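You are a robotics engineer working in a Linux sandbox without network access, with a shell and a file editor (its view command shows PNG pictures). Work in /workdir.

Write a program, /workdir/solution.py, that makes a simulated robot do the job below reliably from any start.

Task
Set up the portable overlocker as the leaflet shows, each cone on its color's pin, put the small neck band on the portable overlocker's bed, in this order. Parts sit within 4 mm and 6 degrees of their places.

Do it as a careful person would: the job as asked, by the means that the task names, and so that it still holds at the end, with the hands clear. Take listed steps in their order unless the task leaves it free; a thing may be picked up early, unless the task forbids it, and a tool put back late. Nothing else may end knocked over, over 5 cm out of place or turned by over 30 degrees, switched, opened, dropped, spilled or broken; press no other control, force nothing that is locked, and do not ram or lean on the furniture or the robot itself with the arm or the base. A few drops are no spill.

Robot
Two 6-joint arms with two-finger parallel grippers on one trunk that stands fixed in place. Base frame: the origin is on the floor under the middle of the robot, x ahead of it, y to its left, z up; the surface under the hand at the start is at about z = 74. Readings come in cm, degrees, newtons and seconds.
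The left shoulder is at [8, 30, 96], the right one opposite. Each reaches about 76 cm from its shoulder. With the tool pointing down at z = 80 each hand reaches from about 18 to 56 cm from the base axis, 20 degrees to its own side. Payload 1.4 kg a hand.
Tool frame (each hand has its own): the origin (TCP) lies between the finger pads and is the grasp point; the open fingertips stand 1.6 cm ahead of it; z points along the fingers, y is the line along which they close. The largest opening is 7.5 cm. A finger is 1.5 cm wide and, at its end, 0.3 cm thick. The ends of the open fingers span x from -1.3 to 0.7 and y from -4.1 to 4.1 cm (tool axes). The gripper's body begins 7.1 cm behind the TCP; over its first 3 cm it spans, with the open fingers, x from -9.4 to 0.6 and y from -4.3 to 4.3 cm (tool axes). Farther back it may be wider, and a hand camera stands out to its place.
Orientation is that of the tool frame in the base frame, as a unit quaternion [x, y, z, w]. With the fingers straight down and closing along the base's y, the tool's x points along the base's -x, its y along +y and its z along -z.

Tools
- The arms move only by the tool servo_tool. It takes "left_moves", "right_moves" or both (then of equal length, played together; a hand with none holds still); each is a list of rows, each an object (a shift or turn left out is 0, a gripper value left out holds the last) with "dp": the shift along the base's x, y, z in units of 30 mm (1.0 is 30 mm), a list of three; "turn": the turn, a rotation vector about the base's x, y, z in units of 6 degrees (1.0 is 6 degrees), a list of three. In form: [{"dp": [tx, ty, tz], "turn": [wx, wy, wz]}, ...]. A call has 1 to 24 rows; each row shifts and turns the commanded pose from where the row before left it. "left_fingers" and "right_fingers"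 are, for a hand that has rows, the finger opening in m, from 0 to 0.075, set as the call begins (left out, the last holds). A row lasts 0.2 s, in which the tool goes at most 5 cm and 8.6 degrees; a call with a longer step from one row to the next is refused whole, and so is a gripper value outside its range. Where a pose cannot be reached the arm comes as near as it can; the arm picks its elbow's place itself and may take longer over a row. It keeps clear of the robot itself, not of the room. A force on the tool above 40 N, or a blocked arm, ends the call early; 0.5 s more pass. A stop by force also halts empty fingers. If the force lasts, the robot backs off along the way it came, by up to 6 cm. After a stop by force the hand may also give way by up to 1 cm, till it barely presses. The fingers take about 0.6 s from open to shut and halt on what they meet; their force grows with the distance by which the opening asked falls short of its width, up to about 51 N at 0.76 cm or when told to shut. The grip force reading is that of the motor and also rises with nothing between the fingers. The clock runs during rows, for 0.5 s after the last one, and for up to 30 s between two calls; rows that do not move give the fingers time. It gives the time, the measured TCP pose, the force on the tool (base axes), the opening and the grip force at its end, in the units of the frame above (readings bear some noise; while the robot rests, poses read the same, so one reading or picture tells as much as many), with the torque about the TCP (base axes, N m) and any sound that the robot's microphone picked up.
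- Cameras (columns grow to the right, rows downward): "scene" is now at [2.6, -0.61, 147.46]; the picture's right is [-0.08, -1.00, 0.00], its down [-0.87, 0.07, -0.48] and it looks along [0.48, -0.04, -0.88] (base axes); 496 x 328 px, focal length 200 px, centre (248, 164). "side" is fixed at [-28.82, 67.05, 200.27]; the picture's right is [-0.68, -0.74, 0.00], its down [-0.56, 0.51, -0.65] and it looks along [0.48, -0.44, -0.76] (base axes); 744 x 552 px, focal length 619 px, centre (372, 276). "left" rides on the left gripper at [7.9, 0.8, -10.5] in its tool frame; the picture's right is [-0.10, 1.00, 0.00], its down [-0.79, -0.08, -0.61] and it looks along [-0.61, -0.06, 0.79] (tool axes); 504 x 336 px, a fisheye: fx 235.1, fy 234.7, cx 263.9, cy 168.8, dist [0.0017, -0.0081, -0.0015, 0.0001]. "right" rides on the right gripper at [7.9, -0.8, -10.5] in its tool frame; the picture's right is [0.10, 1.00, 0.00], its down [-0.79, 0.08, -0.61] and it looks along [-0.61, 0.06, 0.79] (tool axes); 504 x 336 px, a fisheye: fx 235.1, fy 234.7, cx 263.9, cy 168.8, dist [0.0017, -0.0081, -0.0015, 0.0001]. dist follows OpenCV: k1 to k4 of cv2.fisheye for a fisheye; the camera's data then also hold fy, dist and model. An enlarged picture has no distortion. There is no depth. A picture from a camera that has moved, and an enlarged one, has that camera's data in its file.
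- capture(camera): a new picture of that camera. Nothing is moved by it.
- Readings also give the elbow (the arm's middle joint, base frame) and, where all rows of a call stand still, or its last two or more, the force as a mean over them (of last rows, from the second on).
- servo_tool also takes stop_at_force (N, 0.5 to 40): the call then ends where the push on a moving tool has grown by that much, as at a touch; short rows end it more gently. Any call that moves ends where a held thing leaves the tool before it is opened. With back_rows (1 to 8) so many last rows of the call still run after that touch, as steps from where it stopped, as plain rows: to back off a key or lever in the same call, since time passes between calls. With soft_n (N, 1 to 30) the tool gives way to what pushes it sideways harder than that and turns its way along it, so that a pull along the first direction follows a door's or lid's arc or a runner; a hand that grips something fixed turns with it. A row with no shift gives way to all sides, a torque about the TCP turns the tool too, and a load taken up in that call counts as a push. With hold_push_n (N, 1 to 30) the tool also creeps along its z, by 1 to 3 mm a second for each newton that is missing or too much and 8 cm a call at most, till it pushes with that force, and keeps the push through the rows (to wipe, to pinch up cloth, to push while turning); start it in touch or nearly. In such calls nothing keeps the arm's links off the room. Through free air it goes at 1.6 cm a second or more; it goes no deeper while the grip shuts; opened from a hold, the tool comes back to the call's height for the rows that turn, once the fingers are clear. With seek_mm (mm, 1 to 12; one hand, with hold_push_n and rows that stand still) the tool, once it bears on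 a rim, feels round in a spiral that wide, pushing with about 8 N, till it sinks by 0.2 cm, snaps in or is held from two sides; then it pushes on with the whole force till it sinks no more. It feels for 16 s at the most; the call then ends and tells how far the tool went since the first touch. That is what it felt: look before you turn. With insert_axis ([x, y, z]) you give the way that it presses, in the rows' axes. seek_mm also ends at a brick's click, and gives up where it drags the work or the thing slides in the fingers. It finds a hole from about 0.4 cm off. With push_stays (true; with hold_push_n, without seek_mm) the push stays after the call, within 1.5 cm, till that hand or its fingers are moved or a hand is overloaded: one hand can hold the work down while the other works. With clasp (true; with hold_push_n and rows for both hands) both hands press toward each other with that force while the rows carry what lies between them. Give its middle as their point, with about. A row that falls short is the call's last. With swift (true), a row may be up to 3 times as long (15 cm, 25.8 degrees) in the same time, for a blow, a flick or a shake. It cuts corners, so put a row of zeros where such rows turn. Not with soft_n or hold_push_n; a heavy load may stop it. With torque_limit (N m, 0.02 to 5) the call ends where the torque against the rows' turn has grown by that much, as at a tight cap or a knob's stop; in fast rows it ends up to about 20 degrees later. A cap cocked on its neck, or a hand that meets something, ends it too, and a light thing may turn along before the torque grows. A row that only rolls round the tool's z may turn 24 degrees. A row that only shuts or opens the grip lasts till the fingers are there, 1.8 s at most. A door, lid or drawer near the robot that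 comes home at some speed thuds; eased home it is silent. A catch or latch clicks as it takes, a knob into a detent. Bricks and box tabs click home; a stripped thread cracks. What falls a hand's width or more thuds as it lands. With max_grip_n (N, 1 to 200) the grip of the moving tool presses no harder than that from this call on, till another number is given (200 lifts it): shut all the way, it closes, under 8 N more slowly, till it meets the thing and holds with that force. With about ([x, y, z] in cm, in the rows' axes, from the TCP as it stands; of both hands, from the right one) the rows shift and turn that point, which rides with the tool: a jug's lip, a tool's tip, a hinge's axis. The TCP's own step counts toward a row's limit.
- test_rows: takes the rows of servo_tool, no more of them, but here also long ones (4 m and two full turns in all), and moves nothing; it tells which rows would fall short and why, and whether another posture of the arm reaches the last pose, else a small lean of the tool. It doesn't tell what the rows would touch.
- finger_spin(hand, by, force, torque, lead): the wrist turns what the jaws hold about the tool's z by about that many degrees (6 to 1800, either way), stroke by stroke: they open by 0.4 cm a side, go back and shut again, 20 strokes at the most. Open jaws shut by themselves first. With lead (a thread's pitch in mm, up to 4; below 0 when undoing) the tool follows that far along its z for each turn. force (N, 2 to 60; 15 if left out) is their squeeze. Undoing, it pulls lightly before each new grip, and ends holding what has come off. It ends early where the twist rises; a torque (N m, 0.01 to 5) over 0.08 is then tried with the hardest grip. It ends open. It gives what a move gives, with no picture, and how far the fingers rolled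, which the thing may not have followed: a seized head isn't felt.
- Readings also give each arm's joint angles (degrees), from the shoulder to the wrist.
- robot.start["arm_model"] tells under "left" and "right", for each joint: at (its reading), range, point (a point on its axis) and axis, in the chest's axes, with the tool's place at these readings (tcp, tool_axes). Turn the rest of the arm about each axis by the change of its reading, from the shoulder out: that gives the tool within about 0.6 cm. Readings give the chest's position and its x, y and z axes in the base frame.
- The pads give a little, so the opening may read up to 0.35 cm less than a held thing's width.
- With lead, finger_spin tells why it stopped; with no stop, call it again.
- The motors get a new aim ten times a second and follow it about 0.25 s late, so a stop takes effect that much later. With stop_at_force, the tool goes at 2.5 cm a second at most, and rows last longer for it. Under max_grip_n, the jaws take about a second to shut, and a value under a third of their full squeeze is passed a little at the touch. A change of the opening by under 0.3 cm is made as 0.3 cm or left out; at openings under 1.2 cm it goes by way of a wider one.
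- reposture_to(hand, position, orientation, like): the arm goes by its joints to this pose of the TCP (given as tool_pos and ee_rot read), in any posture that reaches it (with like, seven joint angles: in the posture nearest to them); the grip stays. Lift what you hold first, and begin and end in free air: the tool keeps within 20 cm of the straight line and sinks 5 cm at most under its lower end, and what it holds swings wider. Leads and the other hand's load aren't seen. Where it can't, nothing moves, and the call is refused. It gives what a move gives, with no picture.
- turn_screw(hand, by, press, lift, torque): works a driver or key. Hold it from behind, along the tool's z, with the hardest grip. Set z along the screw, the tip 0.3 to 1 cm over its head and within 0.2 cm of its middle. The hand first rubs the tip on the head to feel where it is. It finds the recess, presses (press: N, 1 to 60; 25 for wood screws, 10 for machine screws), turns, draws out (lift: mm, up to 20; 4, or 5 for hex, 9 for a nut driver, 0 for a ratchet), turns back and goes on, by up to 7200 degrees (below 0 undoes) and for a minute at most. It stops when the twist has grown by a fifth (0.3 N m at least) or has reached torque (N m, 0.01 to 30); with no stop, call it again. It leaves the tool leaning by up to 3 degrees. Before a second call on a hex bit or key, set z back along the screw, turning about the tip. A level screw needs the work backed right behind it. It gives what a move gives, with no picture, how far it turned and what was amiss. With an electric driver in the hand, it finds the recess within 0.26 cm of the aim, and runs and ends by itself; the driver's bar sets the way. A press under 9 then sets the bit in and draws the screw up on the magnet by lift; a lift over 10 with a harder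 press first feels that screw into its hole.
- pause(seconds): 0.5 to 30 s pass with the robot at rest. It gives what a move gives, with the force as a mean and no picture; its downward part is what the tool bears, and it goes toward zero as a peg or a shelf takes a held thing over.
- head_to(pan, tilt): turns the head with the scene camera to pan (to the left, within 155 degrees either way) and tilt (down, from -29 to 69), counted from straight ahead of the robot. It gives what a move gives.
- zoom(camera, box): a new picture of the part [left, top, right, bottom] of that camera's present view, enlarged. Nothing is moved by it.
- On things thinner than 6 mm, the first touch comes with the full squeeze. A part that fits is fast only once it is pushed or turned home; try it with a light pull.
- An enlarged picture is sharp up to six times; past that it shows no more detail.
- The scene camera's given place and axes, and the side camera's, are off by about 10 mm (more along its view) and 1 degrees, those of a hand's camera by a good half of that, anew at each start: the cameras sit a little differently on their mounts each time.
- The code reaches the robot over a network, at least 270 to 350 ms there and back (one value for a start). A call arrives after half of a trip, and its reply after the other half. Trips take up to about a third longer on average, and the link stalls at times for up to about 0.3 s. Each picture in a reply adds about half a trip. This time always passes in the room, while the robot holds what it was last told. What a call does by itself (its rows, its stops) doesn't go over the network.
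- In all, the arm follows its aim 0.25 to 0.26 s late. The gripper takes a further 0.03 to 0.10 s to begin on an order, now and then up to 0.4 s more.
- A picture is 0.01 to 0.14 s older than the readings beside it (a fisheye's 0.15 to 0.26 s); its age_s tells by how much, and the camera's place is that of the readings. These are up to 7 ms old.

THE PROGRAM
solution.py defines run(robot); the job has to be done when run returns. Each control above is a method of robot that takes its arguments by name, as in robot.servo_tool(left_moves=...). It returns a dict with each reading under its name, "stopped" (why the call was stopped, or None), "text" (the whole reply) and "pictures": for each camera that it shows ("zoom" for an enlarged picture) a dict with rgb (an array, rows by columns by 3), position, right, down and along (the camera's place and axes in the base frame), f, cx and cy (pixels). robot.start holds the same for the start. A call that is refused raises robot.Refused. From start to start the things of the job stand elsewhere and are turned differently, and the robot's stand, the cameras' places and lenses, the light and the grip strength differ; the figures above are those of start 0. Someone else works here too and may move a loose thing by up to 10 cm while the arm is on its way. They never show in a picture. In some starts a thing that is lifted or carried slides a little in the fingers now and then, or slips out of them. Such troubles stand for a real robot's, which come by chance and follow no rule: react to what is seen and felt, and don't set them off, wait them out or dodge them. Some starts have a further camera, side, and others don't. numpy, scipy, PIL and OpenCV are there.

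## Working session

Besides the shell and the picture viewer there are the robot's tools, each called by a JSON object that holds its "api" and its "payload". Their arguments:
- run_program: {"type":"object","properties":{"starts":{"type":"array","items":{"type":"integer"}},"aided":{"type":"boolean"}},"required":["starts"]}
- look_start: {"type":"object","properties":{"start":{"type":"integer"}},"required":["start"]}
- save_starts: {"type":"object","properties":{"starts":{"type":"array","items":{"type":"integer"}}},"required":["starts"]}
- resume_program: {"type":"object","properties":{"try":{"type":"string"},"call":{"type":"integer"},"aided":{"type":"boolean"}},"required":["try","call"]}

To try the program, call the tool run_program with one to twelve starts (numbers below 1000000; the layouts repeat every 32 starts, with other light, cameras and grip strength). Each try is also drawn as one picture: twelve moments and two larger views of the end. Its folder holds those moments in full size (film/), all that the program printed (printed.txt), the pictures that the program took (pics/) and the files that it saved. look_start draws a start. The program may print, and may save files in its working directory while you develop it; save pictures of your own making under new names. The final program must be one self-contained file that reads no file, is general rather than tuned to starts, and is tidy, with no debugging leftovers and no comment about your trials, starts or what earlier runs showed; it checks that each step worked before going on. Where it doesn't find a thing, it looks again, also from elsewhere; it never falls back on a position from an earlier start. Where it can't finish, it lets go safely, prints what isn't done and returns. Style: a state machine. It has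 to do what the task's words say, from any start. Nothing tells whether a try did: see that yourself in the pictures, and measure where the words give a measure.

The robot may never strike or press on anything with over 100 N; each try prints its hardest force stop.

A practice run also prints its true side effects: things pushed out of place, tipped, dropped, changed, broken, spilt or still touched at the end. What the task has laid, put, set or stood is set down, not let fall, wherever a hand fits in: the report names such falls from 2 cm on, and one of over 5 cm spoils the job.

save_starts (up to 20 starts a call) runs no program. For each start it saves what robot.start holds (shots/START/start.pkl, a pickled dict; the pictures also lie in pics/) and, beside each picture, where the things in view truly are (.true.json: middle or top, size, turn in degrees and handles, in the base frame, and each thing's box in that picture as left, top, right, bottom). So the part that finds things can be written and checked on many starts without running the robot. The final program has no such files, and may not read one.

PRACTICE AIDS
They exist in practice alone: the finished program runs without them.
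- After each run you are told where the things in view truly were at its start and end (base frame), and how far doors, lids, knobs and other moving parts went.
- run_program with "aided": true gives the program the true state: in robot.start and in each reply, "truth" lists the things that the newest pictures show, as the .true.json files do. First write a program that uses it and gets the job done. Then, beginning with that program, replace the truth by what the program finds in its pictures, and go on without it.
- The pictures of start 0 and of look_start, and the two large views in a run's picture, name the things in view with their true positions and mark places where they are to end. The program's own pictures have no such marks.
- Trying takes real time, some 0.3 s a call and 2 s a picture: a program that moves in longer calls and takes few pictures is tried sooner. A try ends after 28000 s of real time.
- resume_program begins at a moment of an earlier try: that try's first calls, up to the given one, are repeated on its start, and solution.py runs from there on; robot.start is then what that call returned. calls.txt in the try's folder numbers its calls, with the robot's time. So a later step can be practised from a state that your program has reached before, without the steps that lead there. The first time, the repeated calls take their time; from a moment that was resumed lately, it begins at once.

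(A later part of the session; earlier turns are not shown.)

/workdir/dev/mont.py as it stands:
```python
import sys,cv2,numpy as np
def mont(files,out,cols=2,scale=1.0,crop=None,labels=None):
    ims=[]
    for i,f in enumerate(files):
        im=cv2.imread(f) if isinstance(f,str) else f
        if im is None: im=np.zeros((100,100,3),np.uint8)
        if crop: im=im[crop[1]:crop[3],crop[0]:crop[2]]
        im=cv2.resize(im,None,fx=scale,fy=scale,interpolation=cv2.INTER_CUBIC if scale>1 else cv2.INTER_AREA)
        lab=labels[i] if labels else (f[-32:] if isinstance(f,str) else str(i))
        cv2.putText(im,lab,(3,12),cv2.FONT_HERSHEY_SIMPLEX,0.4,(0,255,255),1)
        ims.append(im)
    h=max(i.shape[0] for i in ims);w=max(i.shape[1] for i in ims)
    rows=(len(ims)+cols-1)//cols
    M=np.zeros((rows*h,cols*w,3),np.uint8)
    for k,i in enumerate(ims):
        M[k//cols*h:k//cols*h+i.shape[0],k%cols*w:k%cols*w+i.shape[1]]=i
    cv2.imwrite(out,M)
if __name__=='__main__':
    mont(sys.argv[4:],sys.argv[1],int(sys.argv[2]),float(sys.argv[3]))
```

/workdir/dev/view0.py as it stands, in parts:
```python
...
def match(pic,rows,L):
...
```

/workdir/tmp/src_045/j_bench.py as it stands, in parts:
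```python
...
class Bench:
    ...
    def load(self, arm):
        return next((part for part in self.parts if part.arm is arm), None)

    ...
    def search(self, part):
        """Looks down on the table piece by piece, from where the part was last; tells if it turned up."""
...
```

{"api": "run_program", "payload": {"starts": [100,101,102,103,104,108], "aided": true}}

```text
start 100: the program ran to its end; ended at 1088 s after 643 calls; force stops 0; side effects: none; picture: runs/046_start100/film.png
truly, at the start (base frame, cm): cone holder middle [22.5, 17.8, 76.5], turned 90.0 degrees; thread cone middle [55.5, 18.6, 79.6], turned 91.0 degrees; cone holder middle [22.5, 9.2, 76.5], turned 90.0 degrees; thread cone middle [38.6, 17.6, 80.4], turned -33.0 degrees; cone holder middle [30.5, 23.1, 76.2], turned 5.0 degrees; thread cone middle [46.5, 18.0, 80.4], turned 90.0 degrees; cone holder middle [29.5, 9.2, 76.5], turned 90.0 degrees; thread cone middle [37.5, 9.0, 80.4], turned 90.0 degrees; thread tree middle [45.9, -55.3, 89.0], turned -3.0 degrees; bed extension middle [46.8, -40.4, 78.4], turned -93.0 degrees; trim catcher middle [49.9, -48.2, 76.8], turned -10.0 degrees; small neck band middle [26.5, -44.3, 74.2], its own corners [[23.0, -52.2, 74.1], [29.6, -52.3, 74.1], [29.9, -52.2, 74.2], [23.3, -52.2, 74.3]], 55% lying open; portable overlocker's bed top [26.7, -18.3, 83.5], turned 0.0 degrees; grey cardigan middle [49.5, 35.9, 76.8], its own corners (two of the hem, then the upper outer ends) [[50.3, 43.3, 74.3], [56.5, 28.0, 74.3], [49.4, 30.4, 74.5], [43.8, 36.1, 74.2]], the middle of its top edge [55.3, 38.6, 74.2], 16% lying open; fittings board middle [46.4, -47.6, 76.0], turned -93.0 degrees; cone board middle [35.0,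 13.5, 75.1], turned -90.0 degrees
truly, at the end (base frame, cm): cone holder middle [25.6, -1.3, 79.2], turned 40.0 degrees; thread cone middle [25.7, -1.5, 83.5], turned 46.0 degrees; cone holder middle [32.6, -1.3, 79.2], turned 35.0 degrees; thread cone middle [32.6, -1.5, 83.5], turned -60.0 degrees; cone holder middle [50.0, -1.3, 79.2], turned -28.0 degrees; thread cone middle [43.0, -1.4, 83.5], turned 68.0 degrees; cone holder middle [43.0, -1.3, 79.2], turned -15.0 degrees; thread cone middle [50.1, -1.3, 83.5], turned 69.0 degrees; thread tree middle [37.8, -1.3, 91.7], turned 0.0 degrees; bed extension middle [24.7, -18.4, 79.8], turned 0.0 degrees; trim catcher middle [47.4, -30.9, 77.2], turned 180.0 degrees; small neck band middle [25.5, -17.1, 84.0], its own corners [[23.3, -9.0, 83.6], [18.2, -12.9, 82.1], [21.3, -10.4, 83.8], [27.6, -8.7, 83.6]], 60% lying open; portable overlocker's bed top [26.7, -18.3, 83.5], turned 0.0 degrees
setback: the cone holder has turned in the hand
setback: the left arm did not arrive
setback: the red cone did not come up
all done
real 650s, cpu 101s, 643 calls, 420 MB

start 101: the program ran to its end; ended at 1041 s after 591 calls; force stops 0; side effects: none; picture: runs/046_start101/film.png
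truly, at the start (base frame, cm): cone holder middle [22.2, 17.1, 76.5], turned 91.0 degrees; thread cone middle [46.4, 8.7, 80.4], turned 91.0 degrees; cone holder middle [22.4, 8.5, 76.5], turned 91.0 degrees; thread cone middle [34.5, 16.9, 80.4], turned 16.0 degrees; cone holder middle [35.7, 26.6, 75.7], turned -146.0 degrees; thread cone middle [50.0, 16.8, 80.4], turned 143.0 degrees; cone holder middle [29.4, 8.7, 76.5], turned 91.0 degrees; thread cone middle [37.4, 8.6, 80.4], turned 91.0 degrees; thread tree middle [46.0, -55.6, 89.0], turned 0.0 degrees; bed extension middle [45.9, -40.7, 78.4], turned -90.0 degrees; trim catcher middle [54.1, -48.4, 76.8], turned -165.0 degrees; small neck band middle [26.5, -44.3, 74.2], its own corners [[23.0, -52.2, 74.1], [29.6, -52.3, 74.1], [29.9, -52.2, 74.2], [23.3, -52.2, 74.3]], 55% lying open; portable overlocker's bed top [26.7, -18.3, 83.5], turned 0.0 degrees; grey cardigan middle [49.5, 35.9, 76.8], its own corners (two of the hem, then the upper outer ends) [[50.3, 43.3, 74.3], [56.5, 28.0, 74.3], [49.4, 30.4, 74.5], [43.8, 36.1, 74.2]], the middle of its top edge [55.3, 38.6, 74.2], 16% lying open; cone board middle [34.8, 13.0, 75.1], turned -89.0 degrees; orange shorts middle [47.5, -69.5, 78.2], its own corners (two of the hem, then the upper outer ends) [[42.7, -66.7, 74.1], [46.1, -75.1, 74.1], [51.3, -71.9, 74.4], [51.2, -67.0, 74.1]], the middle of its top edge [54.9, -67.5, 74.2], 19% lying open
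truly, at the end (base frame, cm): cone holder middle [25.6, -1.3, 79.2], turned 41.0 degrees; thread cone middle [25.7, -1.4, 83.5], turned 55.0 degrees; cone holder middle [32.6, -1.3, 79.2], turned 128.0 degrees; thread cone middle [32.7, -1.3, 83.5], turned 13.0 degrees; cone holder middle [50.0, -1.3, 79.2], turned -147.0 degrees; thread cone middle [43.0, -1.2, 83.5], turned 118.0 degrees; cone holder middle [43.0, -1.3, 79.2], turned 88.0 degrees; thread cone middle [50.1, -1.1, 83.5], turned 71.0 degrees; thread tree middle [37.7, -1.3, 91.7], turned 0.0 degrees; bed extension middle [24.5, -18.3, 79.8], turned 0.0 degrees; trim catcher middle [47.4, -31.0, 77.2], turned 0.0 degrees; small neck band middle [27.6, -18.2, 83.7], its own corners [[32.7, -11.4, 83.6], [26.2, -9.9, 83.6], [26.1, -9.9, 83.7], [32.5, -11.1, 83.7]], 56% lying open; portable overlocker's bed top [26.7, -18.3, 83.5], turned 0.0 degrees
setback: the hand did not get to the cone holder
setback: the hand did not get to the cone holder
all done
real 600s, cpu 95s, 591 calls, 419 MB

start 102: the program ran to its end; ended at 1042 s after 581 calls; force stops 0; side effects: none; picture: runs/046_start102/film.png
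truly, at the start (base frame, cm): cone holder middle [27.5, 32.8, 76.5], turned 90.0 degrees; thread cone middle [51.5, 24.0, 80.4], turned 90.0 degrees; cone holder middle [27.5, 24.2, 76.5], turned 90.0 degrees; thread cone middle [42.5, 33.0, 80.4], turned 90.0 degrees; cone holder middle [37.8, 41.7, 75.7], turned 179.0 degrees; thread cone middle [59.1, 34.1, 79.6], turned 162.0 degrees; cone holder middle [34.5, 24.2, 76.5], turned 90.0 degrees; thread cone middle [42.5, 24.0, 80.4], turned 90.0 degrees; thread tree middle [51.0, -39.7, 89.0], turned 0.0 degrees; bed extension middle [52.3, -23.5, 78.4], turned 92.0 degrees; trim catcher middle [51.0, -33.0, 76.8], turned 0.0 degrees; small neck band middle [31.5, -29.3, 74.2], its own corners [[28.0, -37.2, 74.1], [34.6, -37.3, 74.1], [34.9, -37.2, 74.2], [28.3, -37.2, 74.3]], 55% lying open; portable overlocker's bed top [31.7, -3.3, 83.5], turned 0.0 degrees; cone board middle [40.0, 28.5, 75.1], turned -90.0 degrees; fittings board middle [51.0, -32.0, 76.0], turned -90.0 degrees; grey cardigan middle [54.5, 50.9, 76.8], its own corners (two of the hem, then the upper outer ends) [[55.3, 58.3, 74.3], [61.5, 43.0, 74.3], [54.4, 45.4, 74.5], [48.8, 51.1, 74.2]], the middle of its top edge [60.3, 53.6, 74.2], 16% lying open
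truly, at the end (base frame, cm): cone holder middle [37.5, 13.6, 79.2], turned 59.0 degrees; thread cone middle [30.6, 13.5, 83.5], turned 65.0 degrees; cone holder middle [30.6, 13.7, 79.2], turned 80.0 degrees; thread cone middle [37.6, 13.6, 83.5], turned 48.0 degrees; cone holder middle [55.0, 13.7, 79.2], turned 133.0 degrees; thread cone middle [47.9, 13.7, 83.5], turned 135.0 degrees; cone holder middle [48.0, 13.7, 79.2], turned 80.0 degrees; thread cone middle [55.1, 13.6, 83.5], turned 81.0 degrees; thread tree middle [43.0, 13.1, 91.7], turned 0.0 degrees; bed extension middle [29.5, -3.2, 79.8], turned -180.0 degrees; trim catcher middle [52.4, -16.1, 77.2], turned 0.0 degrees; small neck band middle [33.5, -3.0, 84.1], its own corners [[30.7, -10.8, 83.6], [37.3, -10.4, 83.6], [38.1, -9.7, 83.7], [31.6, -11.1, 83.7]], 53% lying open; portable overlocker's bed top [31.7, -3.3, 83.5], turned 0.0 degrees
setback: out of reach of the left arm
all done
real 589s, cpu 86s, 581 calls, 423 MB

start 103: the program ran to its end; ended at 937 s after 533 calls; force stops 0; side effects: none; picture: runs/046_start103/film.png
truly, at the start (base frame, cm): cone holder middle [27.5, 32.8, 76.5], turned 90.0 degrees; thread cone middle [56.1, 24.9, 80.4], turned -135.0 degrees; cone holder middle [27.5, 24.2, 76.5], turned 90.0 degrees; thread cone middle [44.6, 36.2, 80.4], turned -88.0 degrees; cone holder middle [37.0, 36.9, 76.4], turned 164.0 degrees; thread cone middle [51.5, 33.0, 80.4], turned 90.0 degrees; cone holder middle [34.5, 24.2, 76.5], turned 90.0 degrees; thread cone middle [44.0, 26.0, 80.4], turned -17.0 degrees; thread tree middle [52.8, -40.3, 89.0], turned 3.0 degrees; bed extension middle [59.5, -25.9, 78.4], turned 90.0 degrees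; trim catcher middle [52.3, -33.5, 76.8], turned 3.0 degrees; small neck band middle [31.5, -29.3, 74.2], its own corners [[28.0, -37.2, 74.1], [34.6, -37.3, 74.1], [34.9, -37.2, 74.2], [28.3, -37.2, 74.3]], 55% lying open; portable overlocker's bed top [31.7, -3.3, 83.5], turned 0.0 degrees; cone board middle [40.0, 28.5, 75.1], turned -90.0 degrees; fittings board middle [52.3, -32.5, 76.0], turned -87.0 degrees; grey cardigan middle [54.5, 50.9, 76.8], its own corners (two of the hem, then the upper outer ends) [[55.3, 58.3, 74.3], [61.5, 43.0, 74.3], [54.4, 45.4, 74.5], [48.8, 51.1, 74.2]], the middle of its top edge [60.3, 53.6, 74.2], 16% lying open
truly, at the end (base frame, cm): cone holder middle [37.6, 13.7, 79.2], turned 70.0 degrees; thread cone middle [30.6, 13.6, 83.5], turned -165.0 degrees; cone holder middle [30.6, 13.7, 79.2], turned 90.0 degrees; thread cone middle [37.5, 13.7, 83.5], turned -129.0 degrees; cone holder middle [55.0, 13.7, 79.2], turned 78.0 degrees; thread cone middle [48.1, 13.7, 83.5], turned 65.0 degrees; cone holder middle [48.0, 13.7, 79.2], turned 142.0 degrees; thread cone middle [55.1, 13.5, 83.5], turned -27.0 degrees; thread tree middle [43.0, 13.1, 91.7], turned 0.0 degrees; bed extension middle [29.5, -3.2, 79.8], turned 180.0 degrees; trim catcher middle [52.4, -16.0, 77.2], turned -179.0 degrees; small neck band middle [31.2, -3.5, 84.1], its own corners [[28.9, -11.6, 83.6], [35.4, -10.4, 83.6], [34.7, -11.2, 83.7], [28.1, -11.5, 83.7]], 56% lying open; portable overlocker's bed top [31.7, -3.3, 83.5], turned 0.0 degrees
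all done
real 510s, cpu 71s, 533 calls, 420 MB

start 104: the program ran to its end; ended at 933 s after 535 calls; force stops 0; side effects: none; picture: runs/046_start104/film.png
truly, at the start (base frame, cm): cone holder middle [32.5, 37.8, 76.5], turned 90.0 degrees; thread cone middle [55.4, 29.7, 80.4], turned -79.0 degrees; cone holder middle [32.5, 29.2, 76.5], turned 90.0 degrees; thread cone middle [47.5, 38.0, 80.4], turned 90.0 degrees; cone holder middle [39.5, 37.8, 76.5], turned 90.0 degrees; thread cone middle [56.5, 38.0, 80.4], turned 90.0 degrees; cone holder middle [39.5, 29.2, 76.5], turned 90.0 degrees; thread cone middle [47.5, 29.0, 80.4], turned 90.0 degrees; thread tree middle [56.0, -34.7, 89.0], turned 0.0 degrees; bed extension middle [56.0, -19.8, 78.4], turned -90.0 degrees; trim catcher middle [56.0, -28.0, 76.8], turned 0.0 degrees; small neck band middle [36.5, -24.3, 74.2], its own corners [[33.0, -32.2, 74.1], [39.6, -32.3, 74.1], [39.9, -32.2, 74.2], [33.3, -32.2, 74.3]], 55% lying open; portable overlocker's bed top [36.7, 1.7, 83.5], turned 0.0 degrees; fittings board middle [56.0, -27.0, 76.0], turned -90.0 degrees; orange shorts middle [57.5, -49.5, 78.2], its own corners (two of the hem, then the upper outer ends) [[52.7, -46.7, 74.1], [56.1, -55.1, 74.1], [61.3, -51.9, 74.4], [61.2, -47.0, 74.1]], the middle of its top edge [64.9, -47.5, 74.2], 19% lying open; cone board middle [45.0, 33.5, 75.1], turned -90.0 degrees
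truly, at the end (base frame, cm): cone holder middle [35.6, 18.7, 79.2], turned 60.0 degrees; thread cone middle [35.7, 18.7, 83.5], turned -96.0 degrees; cone holder middle [42.6, 18.7, 79.2], turned 75.0 degrees; thread cone middle [42.7, 18.7, 83.5], turned 60.0 degrees; cone holder middle [60.0, 18.7, 79.2], turned 69.0 degrees; thread cone middle [53.0, 18.5, 83.5], turned 60.0 degrees; cone holder middle [53.0, 18.7, 79.2], turned 80.0 degrees; thread cone middle [60.1, 18.7, 83.5], turned 85.0 degrees; thread tree middle [47.7, 18.7, 91.7], turned 0.0 degrees; bed extension middle [34.5, 1.7, 79.8], turned 0.0 degrees; trim catcher middle [57.4, -10.9, 77.2], turned 0.0 degrees; small neck band middle [37.8, 1.4, 84.3], its own corners [[33.9, -5.9, 83.6], [40.5, -6.5, 83.6], [40.4, -6.4, 83.8], [33.8, -6.0, 83.8]], 51% lying open; portable overlocker's bed top [36.7, 1.7, 83.5], turned 0.0 degrees
all done
real 534s, cpu 77s, 535 calls, 423 MB

start 108: the program ran to its end; ended at 1184 s after 644 calls; force stops 0; side effects: none; picture: runs/046_start108/film.png
truly, at the start (base frame, cm): cone holder middle [22.5, 37.8, 76.5], turned 90.0 degrees; thread cone middle [46.5, 29.0, 80.4], turned 90.0 degrees; cone holder middle [22.5, 29.2, 76.5], turned 90.0 degrees; thread cone middle [37.5, 38.0, 80.4], turned 90.0 degrees; cone holder middle [31.3, 46.1, 75.7], turned -119.0 degrees; thread cone middle [59.5, 37.3, 76.3], turned 108.0 degrees; cone holder middle [29.5, 29.2, 76.5], turned 90.0 degrees; thread cone middle [38.1, 30.4, 80.4], turned 84.0 degrees; thread tree middle [48.2, -35.8, 89.0], turned 4.0 degrees; bed extension middle [47.3, -20.9, 78.4], turned -86.0 degrees; trim catcher middle [47.8, -29.1, 76.8], turned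 4.0 degrees; small neck band middle [26.5, -24.3, 74.2], its own corners [[23.0, -32.2, 74.1], [29.6, -32.3, 74.1], [29.9, -32.2, 74.2], [23.3, -32.2, 74.3]], 55% lying open; portable overlocker's bed top [51.5, -9.8, 83.5], turned 89.0 degrees; fittings board middle [47.7, -28.1, 76.0], turned -86.0 degrees; grey cardigan middle [49.5, 55.9, 76.8], its own corners (two of the hem, then the upper outer ends) [[50.3, 63.3, 74.3], [56.5, 48.0, 74.3], [49.4, 50.4, 74.5], [43.8, 56.1, 74.2]], the middle of its top edge [55.3, 58.6, 74.2], 16% lying open; cone board middle [35.0, 33.5, 75.1], turned -90.0 degrees
truly, at the end (base frame, cm): cone holder middle [34.4, -10.6, 79.2], turned -101.0 degrees; thread cone middle [34.5, -10.4, 83.5], turned 8.0 degrees; cone holder middle [34.6, -3.7, 79.2], turned 25.0 degrees; thread cone middle [34.6, -3.9, 83.5], turned 23.0 degrees; cone holder middle [34.9, 13.7, 79.2], turned -155.0 degrees; thread cone middle [34.9, 6.8, 83.5], turned 37.0 degrees; cone holder middle [34.8, 6.7, 79.2], turned 69.0 degrees; thread cone middle [35.0, 13.6, 83.5], turned 53.0 degrees; thread tree middle [35.2, 1.5, 91.7], turned 89.0 degrees; bed extension middle [51.5, -11.9, 79.8], turned -90.0 degrees; trim catcher middle [64.6, 10.7, 77.2], turned -91.0 degrees; small neck band middle [51.1, -9.7, 84.1], its own corners [[43.0, -7.2, 83.6], [43.3, -13.9, 83.6], [43.5, -12.2, 83.8], [43.7, -5.6, 83.6]], 59% lying open; portable overlocker's bed top [51.5, -9.8, 83.5], turned 89.0 degrees
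setback: the trim catcher is not where it was
setback: the left arm did not arrive
setback: the yellow cone has slipped out
all done
real 708s, cpu 161s, 644 calls, 420 MB
```

```bash
cd /workdir; dev/sm 046; dev/lg 046_start100 mount | sed -n '/PLAN neck/,$p'; dev/lg 046_start100 mount | grep -B7 -A3 "SETBACK" | cut -c1-125 | head -60
```

```text
## 046_start100 all done real 650s, cpu 101s, 643 calls, 420 MB 
[216] !! SETBACK the cone holder has turned in the hand
[225] STOPPED stopped in row 18 (left hand): the held thing left the tool
[225] MISS joints [-25.87 27.98 83.21 26.44 20.51 18.35] path [[0, -20, 62, 68, 0, 0], [-29, 34, 86, 21, 24, 21]] |heard: thud sto
[225] !! SETBACK the left arm did not arrive
[465] STOPPED stopped in row 4 (left hand): the held thing left the tool
[466] !! SETBACK the red cone did not come up
[547] == PLAN thread tree 3.0 right w1.4 [ 45.23 -53.72 74.77] 0.2(t50 h-4) 0.2(t50 h30) via [34. -8. 88.8] 30/0 air 
## 046_start101 all done real 600s, cpu 95s, 591 calls, 419 MB 
[271] !! SETBACK the hand did not get to the cone holder
[290] !! SETBACK the hand did not get to the cone holder
## 046_start102 all done real 589s, cpu 86s, 581 calls, 423 MB 
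[96] == PLAN trim catcher 2.0 right w0.25 [ 51.54 -32.26 74.38] 0.2(t20 h-2) 0.2(t20 h-30) via [ 35.62 -49.75 74. ] 150/0 
[332] !! SETBACK out of reach of the left arm
[340] == PLAN blue cone 1.5 left w4.5 [ 38.95 31.07 123.87] None 0.2(t16 h40) via [34.62 54.25 74.01] 0/0 
## 046_start103 all done real 510s, cpu 71s, 533 calls, 420 MB 
## 046_start104 all done real 534s, cpu 77s, 535 calls, 423 MB 
[103] == PLAN trim catcher 2.1 right w0.25 [ 56.93 -27.18 74.36] 0.3(t10 h-1) 0.3(t10 h0) via [ 34.6 -42.29 74. ] 0/0 
## 046_start108 all done real 708s, cpu 161s, 644 calls, 420 MB 
[92] == PLAN trim catcher 6.9 right w0.25 [ 47.04 -28.31 74.4 ] 0.3(t11 h-0) 0.5(t10 h-60) via [23.36 -6.96 74. ] 120/0 
[97] !! SETBACK the trim catcher is not where it was
[106] == PLAN trim catcher 6.7 right w0.25 [ 51.05 -22.86 74.49] 0.2(t10 h1) 0.4(t10 h120) via [23.36 -6.96 74. ] 120/0 
[380] == PLAN green cone 5.3 left w4.95 [51.94 37.86 77.21] 0.2(t14 h3) 0.3(t15 h120) via [28.17 50.17 76.98] -150/96 
[496] STOPPED stopped in row 13 (left hand): the held thing left the tool
[496] MISS joints [-14.22 24.66 72.81 64.93 0.11 11.95] path [[-1, 24, 103, 33, 0, -6], [-8, 26, 71, 65, 0, 6], [-9, 27, 73, 64, -
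[496] !! SETBACK the left arm did not arrive
[505] !! SETBACK the yellow cone has slipped out
[603|1001|576] == PLAN neck band 2.7 right w0.6 [25.85 -42.17 74.24] 1.1(t11 h-98) 1.6(t10 h90) final 
[608|1014|579] learn right q0.00 n7 
[608|1014|580] refit neck band q0.98 at [-11.08 -42.9 0.18] t0.0 y89.7 d0.27/1.5 err [0.12 0.1 0.09] T None yaw None
[612|1019|582] learn right q0.00 n0 
[612|1019|582] refit neck band q0.95 at [-11.08 -43.12 0.15] t0.0 y89.5 d0.22/0.1 err [0.12 -0.12 0.06] T None yaw None
[616|1033|589] grip 0.43 of 0.6
[620|1038|594] learn right q0.00 n0 
[632|1074|640] lower F3 from [0.05 -0.02 2.05] h 0.16 [0.02 -0.43] [2. 1. 5.]
[643|1084|650] survey M [36.98 0.51 74. ] 0.1 lost [] heaps 3
[206|334|191] refit holder q0.88 at [-7.13 23.92 0.42] t11.3 y4.9 d0.20/0.1 err [0.07 -0.15 -0.11] T 12 yaw 5.0
[209|338|193] learn left q0.00 n9 
[209|338|193] refit holder q0.93 at [-7.17 23.83 0.36] t11.8 y4.9 d0.11/0.5 err [0.04 -0.22 -0.17] T 12 yaw 5.0
[211|344|194] grip 3.15 of 3.3
[213|345|196] learn left q0.00 n10 
[213|345|196] refit holder q0.83 at [-7.03 23.86 3.28] t11.9 y5.0 d0.11/0.2 err [0.07 -0.09 -0.05] T 12 yaw 6.0
[216|353|199] refit holder q0.79 at [12.02 0.24 11.81] t16.2 y-60.8 d1.07/15.6 err [-0.07 -0. 0.04] T 16 yaw -57.0
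[216|353|199] !! SETBACK the holder has turned in the hand
[216|353|199] == RECOVER holder
[224|358|208] survey M [36.98 0.51 74. ] 0.1 lost [] heaps 3
[224|358|208] == PLAN holder 0.4 left w3.3 [33.1 31.5 128.74] None 0.4(t45 h-63) final 
[225|369|211] MISS joints [-25.87 27.98 83.21 26.44 20.51 18.35] path [[0, -20, 62, 68, 0, 0], [-29, 34, 86, 21, 24, 21]] |he
[225|369|211] !! SETBACK the left arm did not arrive
[225|369|211] == RECOVER holder
[233|374|216] survey M [36.98 0.51 74. ] 0.1 lost [] heaps 3
[233|374|217] == PLAN holder 2.4 left w3.3 [49.2 6.94 74.48] 1.9(t10 h-82) 0.5(t20 h-30) final 
--
[444|729|408] lower F6 from [0.02 -0.02 4.4 ] h -0.10 [0.31 -0.16] [1. -1. 7.]
[448|733|411] refit green cone q0.78 at [5.3 -0.14 3.89] t0.2 y-20.2 d0.23/1.2 err [0.01 -0.04 0.04] T 0 yaw 68.0
[456|739|416] survey M [36.98 0.51 74. ] 0.1 lost [] heaps 3
[456|739|417] == PLAN red cone 0.3 left w4.5 [37.88 19.45 74.54] 0.2(t19 h-21) 0.2(t20 h-50) final 
[459|750|420] refit red cone q0.85 at [0.88 18.92 0.67] t0.7 y-0.0 d0.14/0.5 err [0.04 -0.01 -0.08] T 0 yaw -33.0
[462|754|422] refit red cone q0.77 at [0.84 18.97 0.73] t0.8 y-0.0 d0.09/0.1 err [0.02 0.03 -0.02] T 0 yaw -33.0
[464|759|423] grip 4.58 of 4.5
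[466|762|424] !! SETBACK the red cone did not come up
[466|762|424] == RECOVER red cone
[475|768|430] survey M [36.98 0.51 74. ] 0.1 lost [] heaps 3
[475|768|431] == PLAN red cone 0.3 right w4.5 [36.66 19.09 76.71] 0.2(t31 h59) 0.2(t30 h50) final 
```

View /workdir/runs/046_start100/film.png

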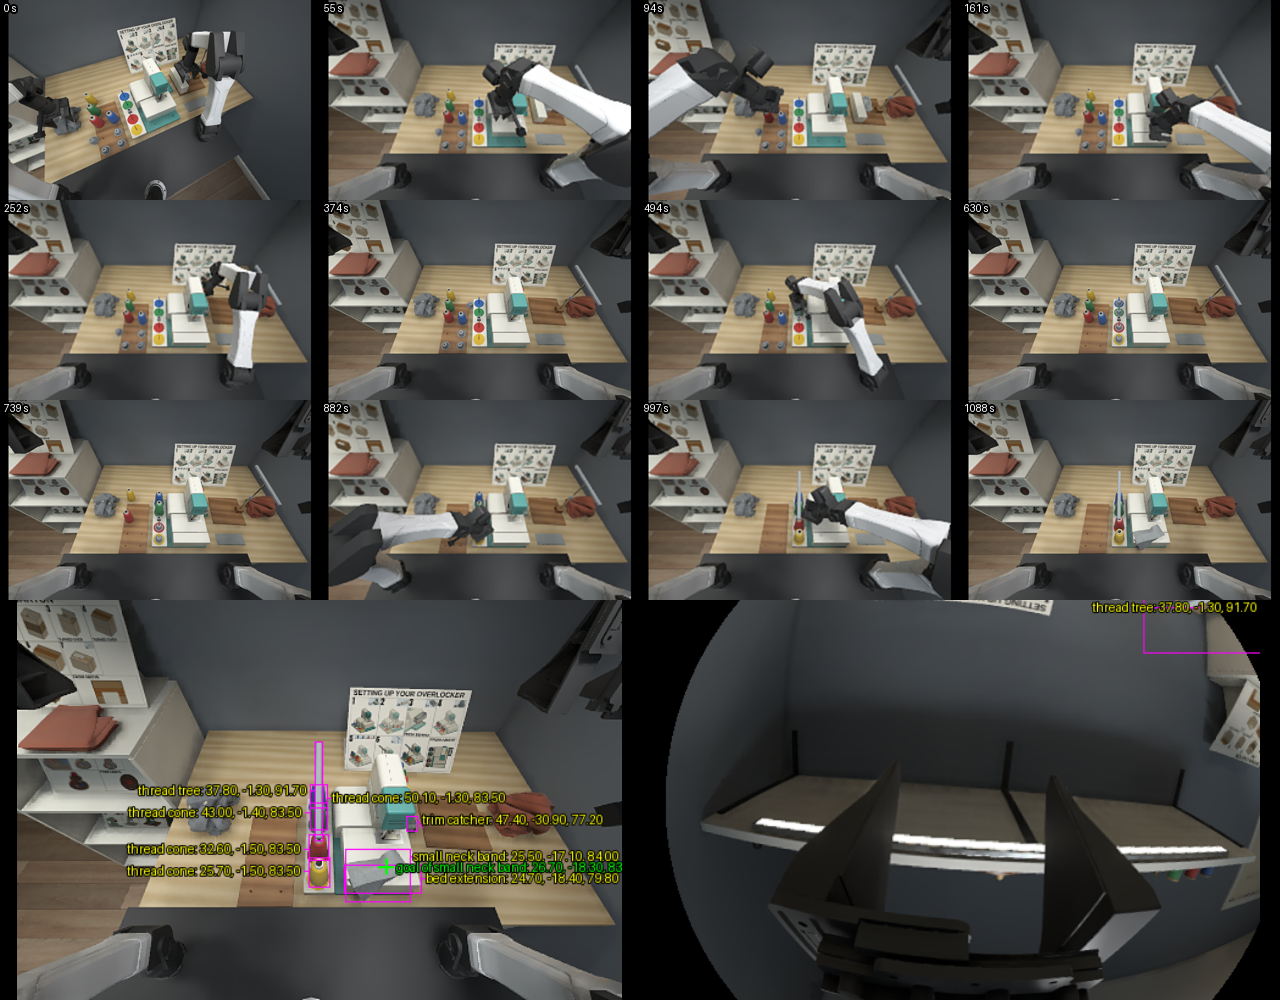

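```bash
cd /workdir; python - <<'EOF'
import json
d=json.load(open('shots/0/pics/000_scene.true.json'))
T=d['things'] if isinstance(d,dict) and 'things' in d else d
for t in (T if isinstance(T,list) else T.values()):
    if 'bed' in str(t) or 'band' in str(t): print(str(t)[:500])
EOF
ls runs/046_start100/pics | grep png | tail -14 | tr '\n' ' '; tail -32 runs/046_start100/calls.txt | cut -c1-110 | head -24
```

```text
{'name': 'bed extension', 'centre': [51.0, -26.2, 78.4], 'size': [5.5, 19.2, 7.3], 'yaw': -86.0, 'tilt': 0, 'foot_top_z': [74.8, 82.1], 'box': [288, 117, 317, 165]}
{'name': 'small neck band', 'centre': [31.5, -29.3, 74.2], 'corners': [[28.3, -20.7, 74.1], [28.0, -37.2, 74.1], [34.9, -37.2, 74.2], [34.9, -20.7, 74.1]], 'top_z': 74.3, 'own_corners': [[28.0, -37.2, 74.1], [34.6, -37.3, 74.1], [34.9, -37.2, 74.2], [28.3, -37.2, 74.3]], 'lies_open': 0.55, 'box': [294, 177, 339, 196]}
{'name': "portable overlocker's bed", 'top': [31.7, -3.3, 83.5], 'size': [11.2, 20.0], 'yaw': 0.0}
657_right.png 659_right.png 665_right.png 667_right.png 670_right.png 672_right.png 684_zoom.png 685_scene.png 686_zoom.png 687_zoom.png 688_zoom.png 689_zoom.png 690_zoom.png 691_zoom.png 612 1019.5 s capture
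613 1021.4 s servo_tool
614 1026.2 s servo_tool
615 1029.4 s servo_tool
616 1033.4 s servo_tool
617 1035.8 s servo_tool
618 1036.1 s capture
619 1037.5 s pause
620 1037.8 s capture
621 1045.9 s servo_tool
622 1051.3 s servo_tool
623 1051.6 s capture
624 1053.0 s pause
625 1053.3 s capture
626 1054.6 s servo_tool
627 1055.7 s servo_tool
628 1056.8 s servo_tool
629 1057.9 s servo_tool
630 1063.5 s servo_tool
631 1069.1 s servo_tool
632 1074.1 s servo_tool
633 1076.4 s servo_tool
634 1078.4 s servo_tool
635 1083.8 s servo_tool
```

```bash
cd /workdir/runs/046_start100/pics; python ../../../dev/mont.py /tmp/m.png 3 0.9 659_right.png 667_right.png 672_right.png 684_zoom.png
```

```text
(no output)
```

View /tmp/m.png

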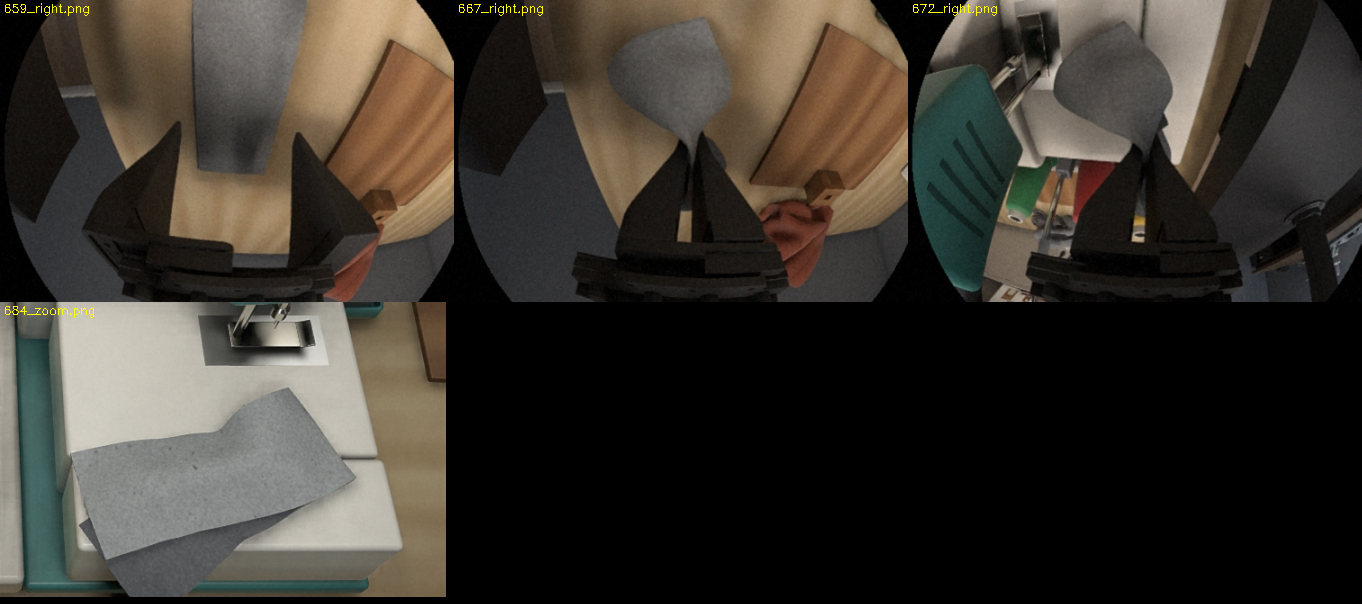

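```bash
cd /workdir; dev/lg 046_start101 mount learn | grep -B4 -A4 "SETBACK" | cut -c1-125 | head -24; sed -n '268,272p' runs/046_start101/calls.txt;  grep -E "^\[(26[5-9]|27[01])\|" runs/046_start101/log.txt | cut -c1-200; dev/lg 046_start102 mount learn | grep -B5 "SETBACK" | cut -c1-125
```

```text
[254|440|231] refit holder q0.79 at [-5.14 -0.01 3.53] t0.1 y40.2 d0.17/0.2 err [-0.04 -0.01 0.03] T 0 yaw 128.0
[262|447|236] survey M [39.22 -1.06 74. ] 0.2 lost [] heaps 3
[262|447|238] == PLAN holder 0.4 right w3.3 [23.81 17.46 74.38] 0.2(t11 h66) 0.2(t10 h60) final 
[268|464|242] refit holder q0.95 at [-15.52 18.71 0.96] t0.3 y-0.0 d0.62/1.7 err [-0.12 0.32 0.16] T 0 yaw 91.0
[271|469|243] !! SETBACK the hand did not get to the holder
[271|469|243] == RECOVER holder
[281|478|249] survey M [39.22 -1.06 74. ] 0.2 lost [] heaps 3
[281|478|251] == PLAN holder 0.5 right w3.3 [23.62 17.59 74.96] 0.2(t20 h70) 0.3(t20 h50) final 
[287|495|255] refit holder q0.98 at [-15.6 18.76 1.01] t0.2 y-0.0 d0.10/0.3 err [-0.19 0.37 0.21] T 0 yaw 91.0
[290|500|256] !! SETBACK the hand did not get to the holder
[290|500|256] == RECOVER holder
[300|508|262] survey M [39.22 -1.06 74. ] 0.2 lost [] heaps 3
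[300|508|264] == PLAN holder 0.5 left w3.3 [23.55 17.64 75.01] 0.2(t0 h-156) 0.2(t0 h0) final 
[303|521|266] refit holder q0.91 at [-15.46 18.45 0.84] t0.6 y-0.0 d0.38/0.5 err [-0.05 0.06 0.04] T 0 yaw 91.0
268 464.7 s capture
269 467.1 s servo_tool
270 468.3 s servo_tool
271 469.4 s servo_tool
272 470.8 s servo_tool
[268|464|242] learn right q0.00 n4 
[268|464|242] refit cone holder q0.95 at [-15.52  18.71   0.96] t0.3 y-0.0 d0.62/1.7 err [-0.12  0.32  0.16] true tilt 0 yaw 91.0
[268|464|242] == GRASP cone holder
[271|469|243] !! SETBACK the hand did not get to the cone holder
[271|469|243] == RECOVER cone holder
[324|587|310] refit blue cone q0.91 at [-0.24 10.33 0.71] t1.1 y-0.0 d0.23/0.7 err [0.07 0.01 -0.04] T 0 yaw 90.0
[326|591|311] refit blue cone q0.79 at [-0.26 10.35 0.77] t1.0 y-0.0 d0.07/0.1 err [0.04 0.03 0.02] T 0 yaw 90.0
[328|596|313] grip 4.51 of 4.5
[330|597|314] refit blue cone q0.73 at [-0.5 10.22 3.6 ] t1.0 y-0.2 d0.07/0.5 err [-0.01 0.07 0.05] T 0 yaw 91.0
[332|604|318] refit blue cone q0.59 at [12.61 -0.29 12.74] t5.1 y-9.9 d0.42/4.3 err [-0.16 -0. -0.33] T 1 yaw 81.0
[332|604|318] !! SETBACK out of reach of the left arm
```

```bash
cd /workdir; cat > dev/slips.py <<'EOF'
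import glob,re,sys
n=0
for d in sorted(glob.glob('/workdir/runs/0*')):
    k=int(d.split('/')[-1][:3])
    if k<28 or 37<=k<=44: continue
    try: L=open(d+'/log.txt').read().split('\n')
    except: continue
    n+=1; g=None; step=''; st=''; gi=0
    for l in L:
        m=re.match(r'\[(\d+)\|(\d+)\|',l)
        if not m: continue
        t=int(m[2])
        if '] grip' in l: g=t; gi+=1
        s=re.search(r'== (\w+) (.*)',l)
        if s and s[1]!='PLAN': st,step=s[1],s[2]
        if 'left the tool' in l and 'STOPPED' in l: print(d.split('/')[-1],step,st,'grip#',gi,'+%ds'%(t-g) if g else '')
print(n,'runs')
EOF
python dev/slips.py
```

```text
033_start20 bed extension GRASP grip# 1 +2s
033_start22 bed extension CARRY grip# 1 +8s
033_start25 green cone GRASP grip# 9 +3s
034_start17 bed extension CARRY grip# 1 +7s
035_start58 cone holder CARRY grip# 4 +8s
036_start63 yellow cone GRASP grip# 11 +2s
046_start100 cone holder CARRY grip# 3 +25s
046_start100 red cone GRASP grip# 10 +2s
046_start108 yellow cone CARRY grip# 12 +8s
32 runs
```

```bash
cd /workdir; cat dev/x_slip.py; cat dev/build.py; sed -n 1,62p src/h_survey.py
```

```text
# practice only: each step's part is let fall once, somewhere on its first carry
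_carry=Job.carry; _fol=Arm.follow; SL={'on':None}
def carry(self):
    if RESUME or getattr(self.step,'dropped',0) or not any(k in self.step.name for k in SLIP_PARTS): return _carry(self)
    self.step.dropped=1; self.hands.park(self.hands.rig.other(self.leg.arm)); SL['on']=self.part
    return _carry(self)
Job.carry=carry
def fol(self,path,speed):
    part,SL['on']=SL['on'],None
    if not part: return _fol(self,path,speed)
    g=np.random.default_rng(DBG['calls']+int(self.rig.robot.start['pictures']['scene']['rgb'].sum()))
    fine=np.vstack([np.linspace(a,b,int(travel(a,b))+2)[:-1] for a,b in zip(path,path[1:])]); u=g.uniform(0,.8); k=int(u*len(fine))
    if k>1: _fol(self,list(fine[:k:3])+[fine[k]],speed)
    part.ride(); say(f'TEST drop {part.name} u{u:.2f}',part.middle,f'tilt {part.pose.tilt:.0f}')
    self.fingers(min(7.5,self.opening+3)); self.send([STILL]*3); self.fingers(0)
    return False
Arm.follow=fol
_giveup=Job.give_up
def give_up(self):
    _giveup(self); say('TEST FAILED',self.step.name,[(t['centre'],t.get('tilt')) for t in DBG['truth'] or [] if t['name'].split()[-1]==self.step.name.split()[-1] and 'centre' in t])
    ps=[p for p in self.hands.parts if p.kind is self.step.kind and not p.seat]; p=max(ps,key=lambda p:p.handled)
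    p.seat=Pose((0,0,-200)); p.pose=self.hands.machine.pose@p.seat; self.step.part=p
    return State.SURVEY
Job.give_up=give_up
_rec=Job.recover
def rec(self):
    r=_rec(self); SL['tell']=True; return r
Job.recover=rec
_sv=Job.survey
def sv(self):
    r=_sv(self)
    if SL.pop('tell',0):
        for p in self.hands.parts:
            if p.handled and not p.seat: say('TEST seen',p.name,p.pose and (p.middle,f't{p.pose.tilt:.0f} s{p.score:.2f}',versus(self.hands,p)))
    return r
Job.survey=sv
SETBACKS_A_STEP=7
import glob,sys,base64,pickle
s=''.join(open(f).read() for f in sorted(glob.glob('/workdir/src/[a-z]_*.py')))
for f in sys.argv[1:]:
    if '@' in f:
        run,call=f.split('@'); d=glob.glob(f'/workdir/runs/{run}*')[0]
        st=pickle.load(open('/workdir/shots/0/start.pkl','rb')); st={k:v for k,v in st.items() if k.startswith(('left','right','pictures'))}
        st['pictures']={k:{**v,'rgb':v['rgb'][:40,:40].copy()} for k,v in st['pictures'].items() if k in('left','right')}
        s+=f'\nRESUME=({call},{base64.b64encode(open(f"{d}/snap{call}.pkl","rb").read())})\nRESUME_START=pickle.loads(base64.b64decode({base64.b64encode(pickle.dumps(st))}))\n'
    else: s+='\n\n'+open('/workdir/dev/'+f+'.py').read()
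open('/workdir/solution.py','w').write(s); compile(s,'solution.py','exec'); print(s.count('\n'),'lines',len(s)//1000,'kB')


# --------------------------------------------------------------------------- finding things in the scene camera's view

TABLE_TOP, BOARD = 74.0, 0.8
FARTHEST = 84.0  # no hand can take what lies farther ahead


def peaks(share, radius, count):
    """Pixels at the middles of the thickest patches, a radius apart."""
    heap = cv2.GaussianBlur(share[::2, ::2].astype(np.float32), (0, 0), radius / 5)
    floor, found = max(0.3 * heap.max(), 0.02), []
    while len(found) < count and heap.max() > floor:
        spot = cv2.minMaxLoc(heap)[3]
        found.append(2 * np.array(spot))
        cv2.circle(heap, spot, radius // 2, 0, -1)
    return found


def patches(mask, least):
    """The pixels of each connected patch of at least this size, the largest first."""
    _, labels, stats, _ = cv2.connectedComponentsWithStats(mask.astype(np.uint8))
    areas = stats[1:, cv2.CC_STAT_AREA]
    return [np.argwhere(labels == k + 1)[:, ::-1] for k in np.argsort(-areas) if areas[k] >= least]


def grown(mask, radius):
    return cv2.distanceTransform(1 - mask.astype(np.uint8), cv2.DIST_L2, 3) <= radius


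def opened(mask, radius):
    """The part of the mask that is at least twice the radius wide."""
    return grown(~grown(~mask, radius), radius)


def closed(mask, radius):
    return ~opened(~mask, radius)


def table_in(picture):
    """The table top's ranges in x and y."""
    wood = opened((picture.colour('wood') > 0.5) & (picture.value > 0.3), 3)
    x, y, _ = picture.on_level(patches(wood, 0)[0], TABLE_TOP).T
    near, far = np.percentile(x[np.abs(y) < 30], [0.5, 99.7])
    return np.array([(near, far), np.percentile(y[np.abs(x - far + 8) < 6], [0.3, 99.7])])


def over_table(picture, table, height=0.0):
    """A mask of the pixels that show what lies over the table at this height."""
    rows, columns = picture.free.shape
    spots = picture.on_level(np.dstack(np.meshgrid(np.arange(1, columns, 3), np.arange(1, rows, 3))), TABLE_TOP + height)
    inside = ((spots[..., :2] > table[:, 0]) & (spots[..., :2] < table[:, 1])).all(2)
    return cv2.resize(inside.astype(np.uint8), (columns, rows), interpolation=cv2.INTER_NEAREST) > 0


def likely_poses(picture, body, guesses, span, turn, others):
    """Scores and poses, the best first: each guess slid and turned until its colours fill its outline."""
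    slides = np.linspace(-span, span, 11)
    twists = np.array([(x, y, 0, 0, 0, w) for x in slides for y in slides for w in {-turn, 0, turn}])
    results = []
    for guess in guesses:
        pivot = guess(np.mean(body.bounds(), 0))
```

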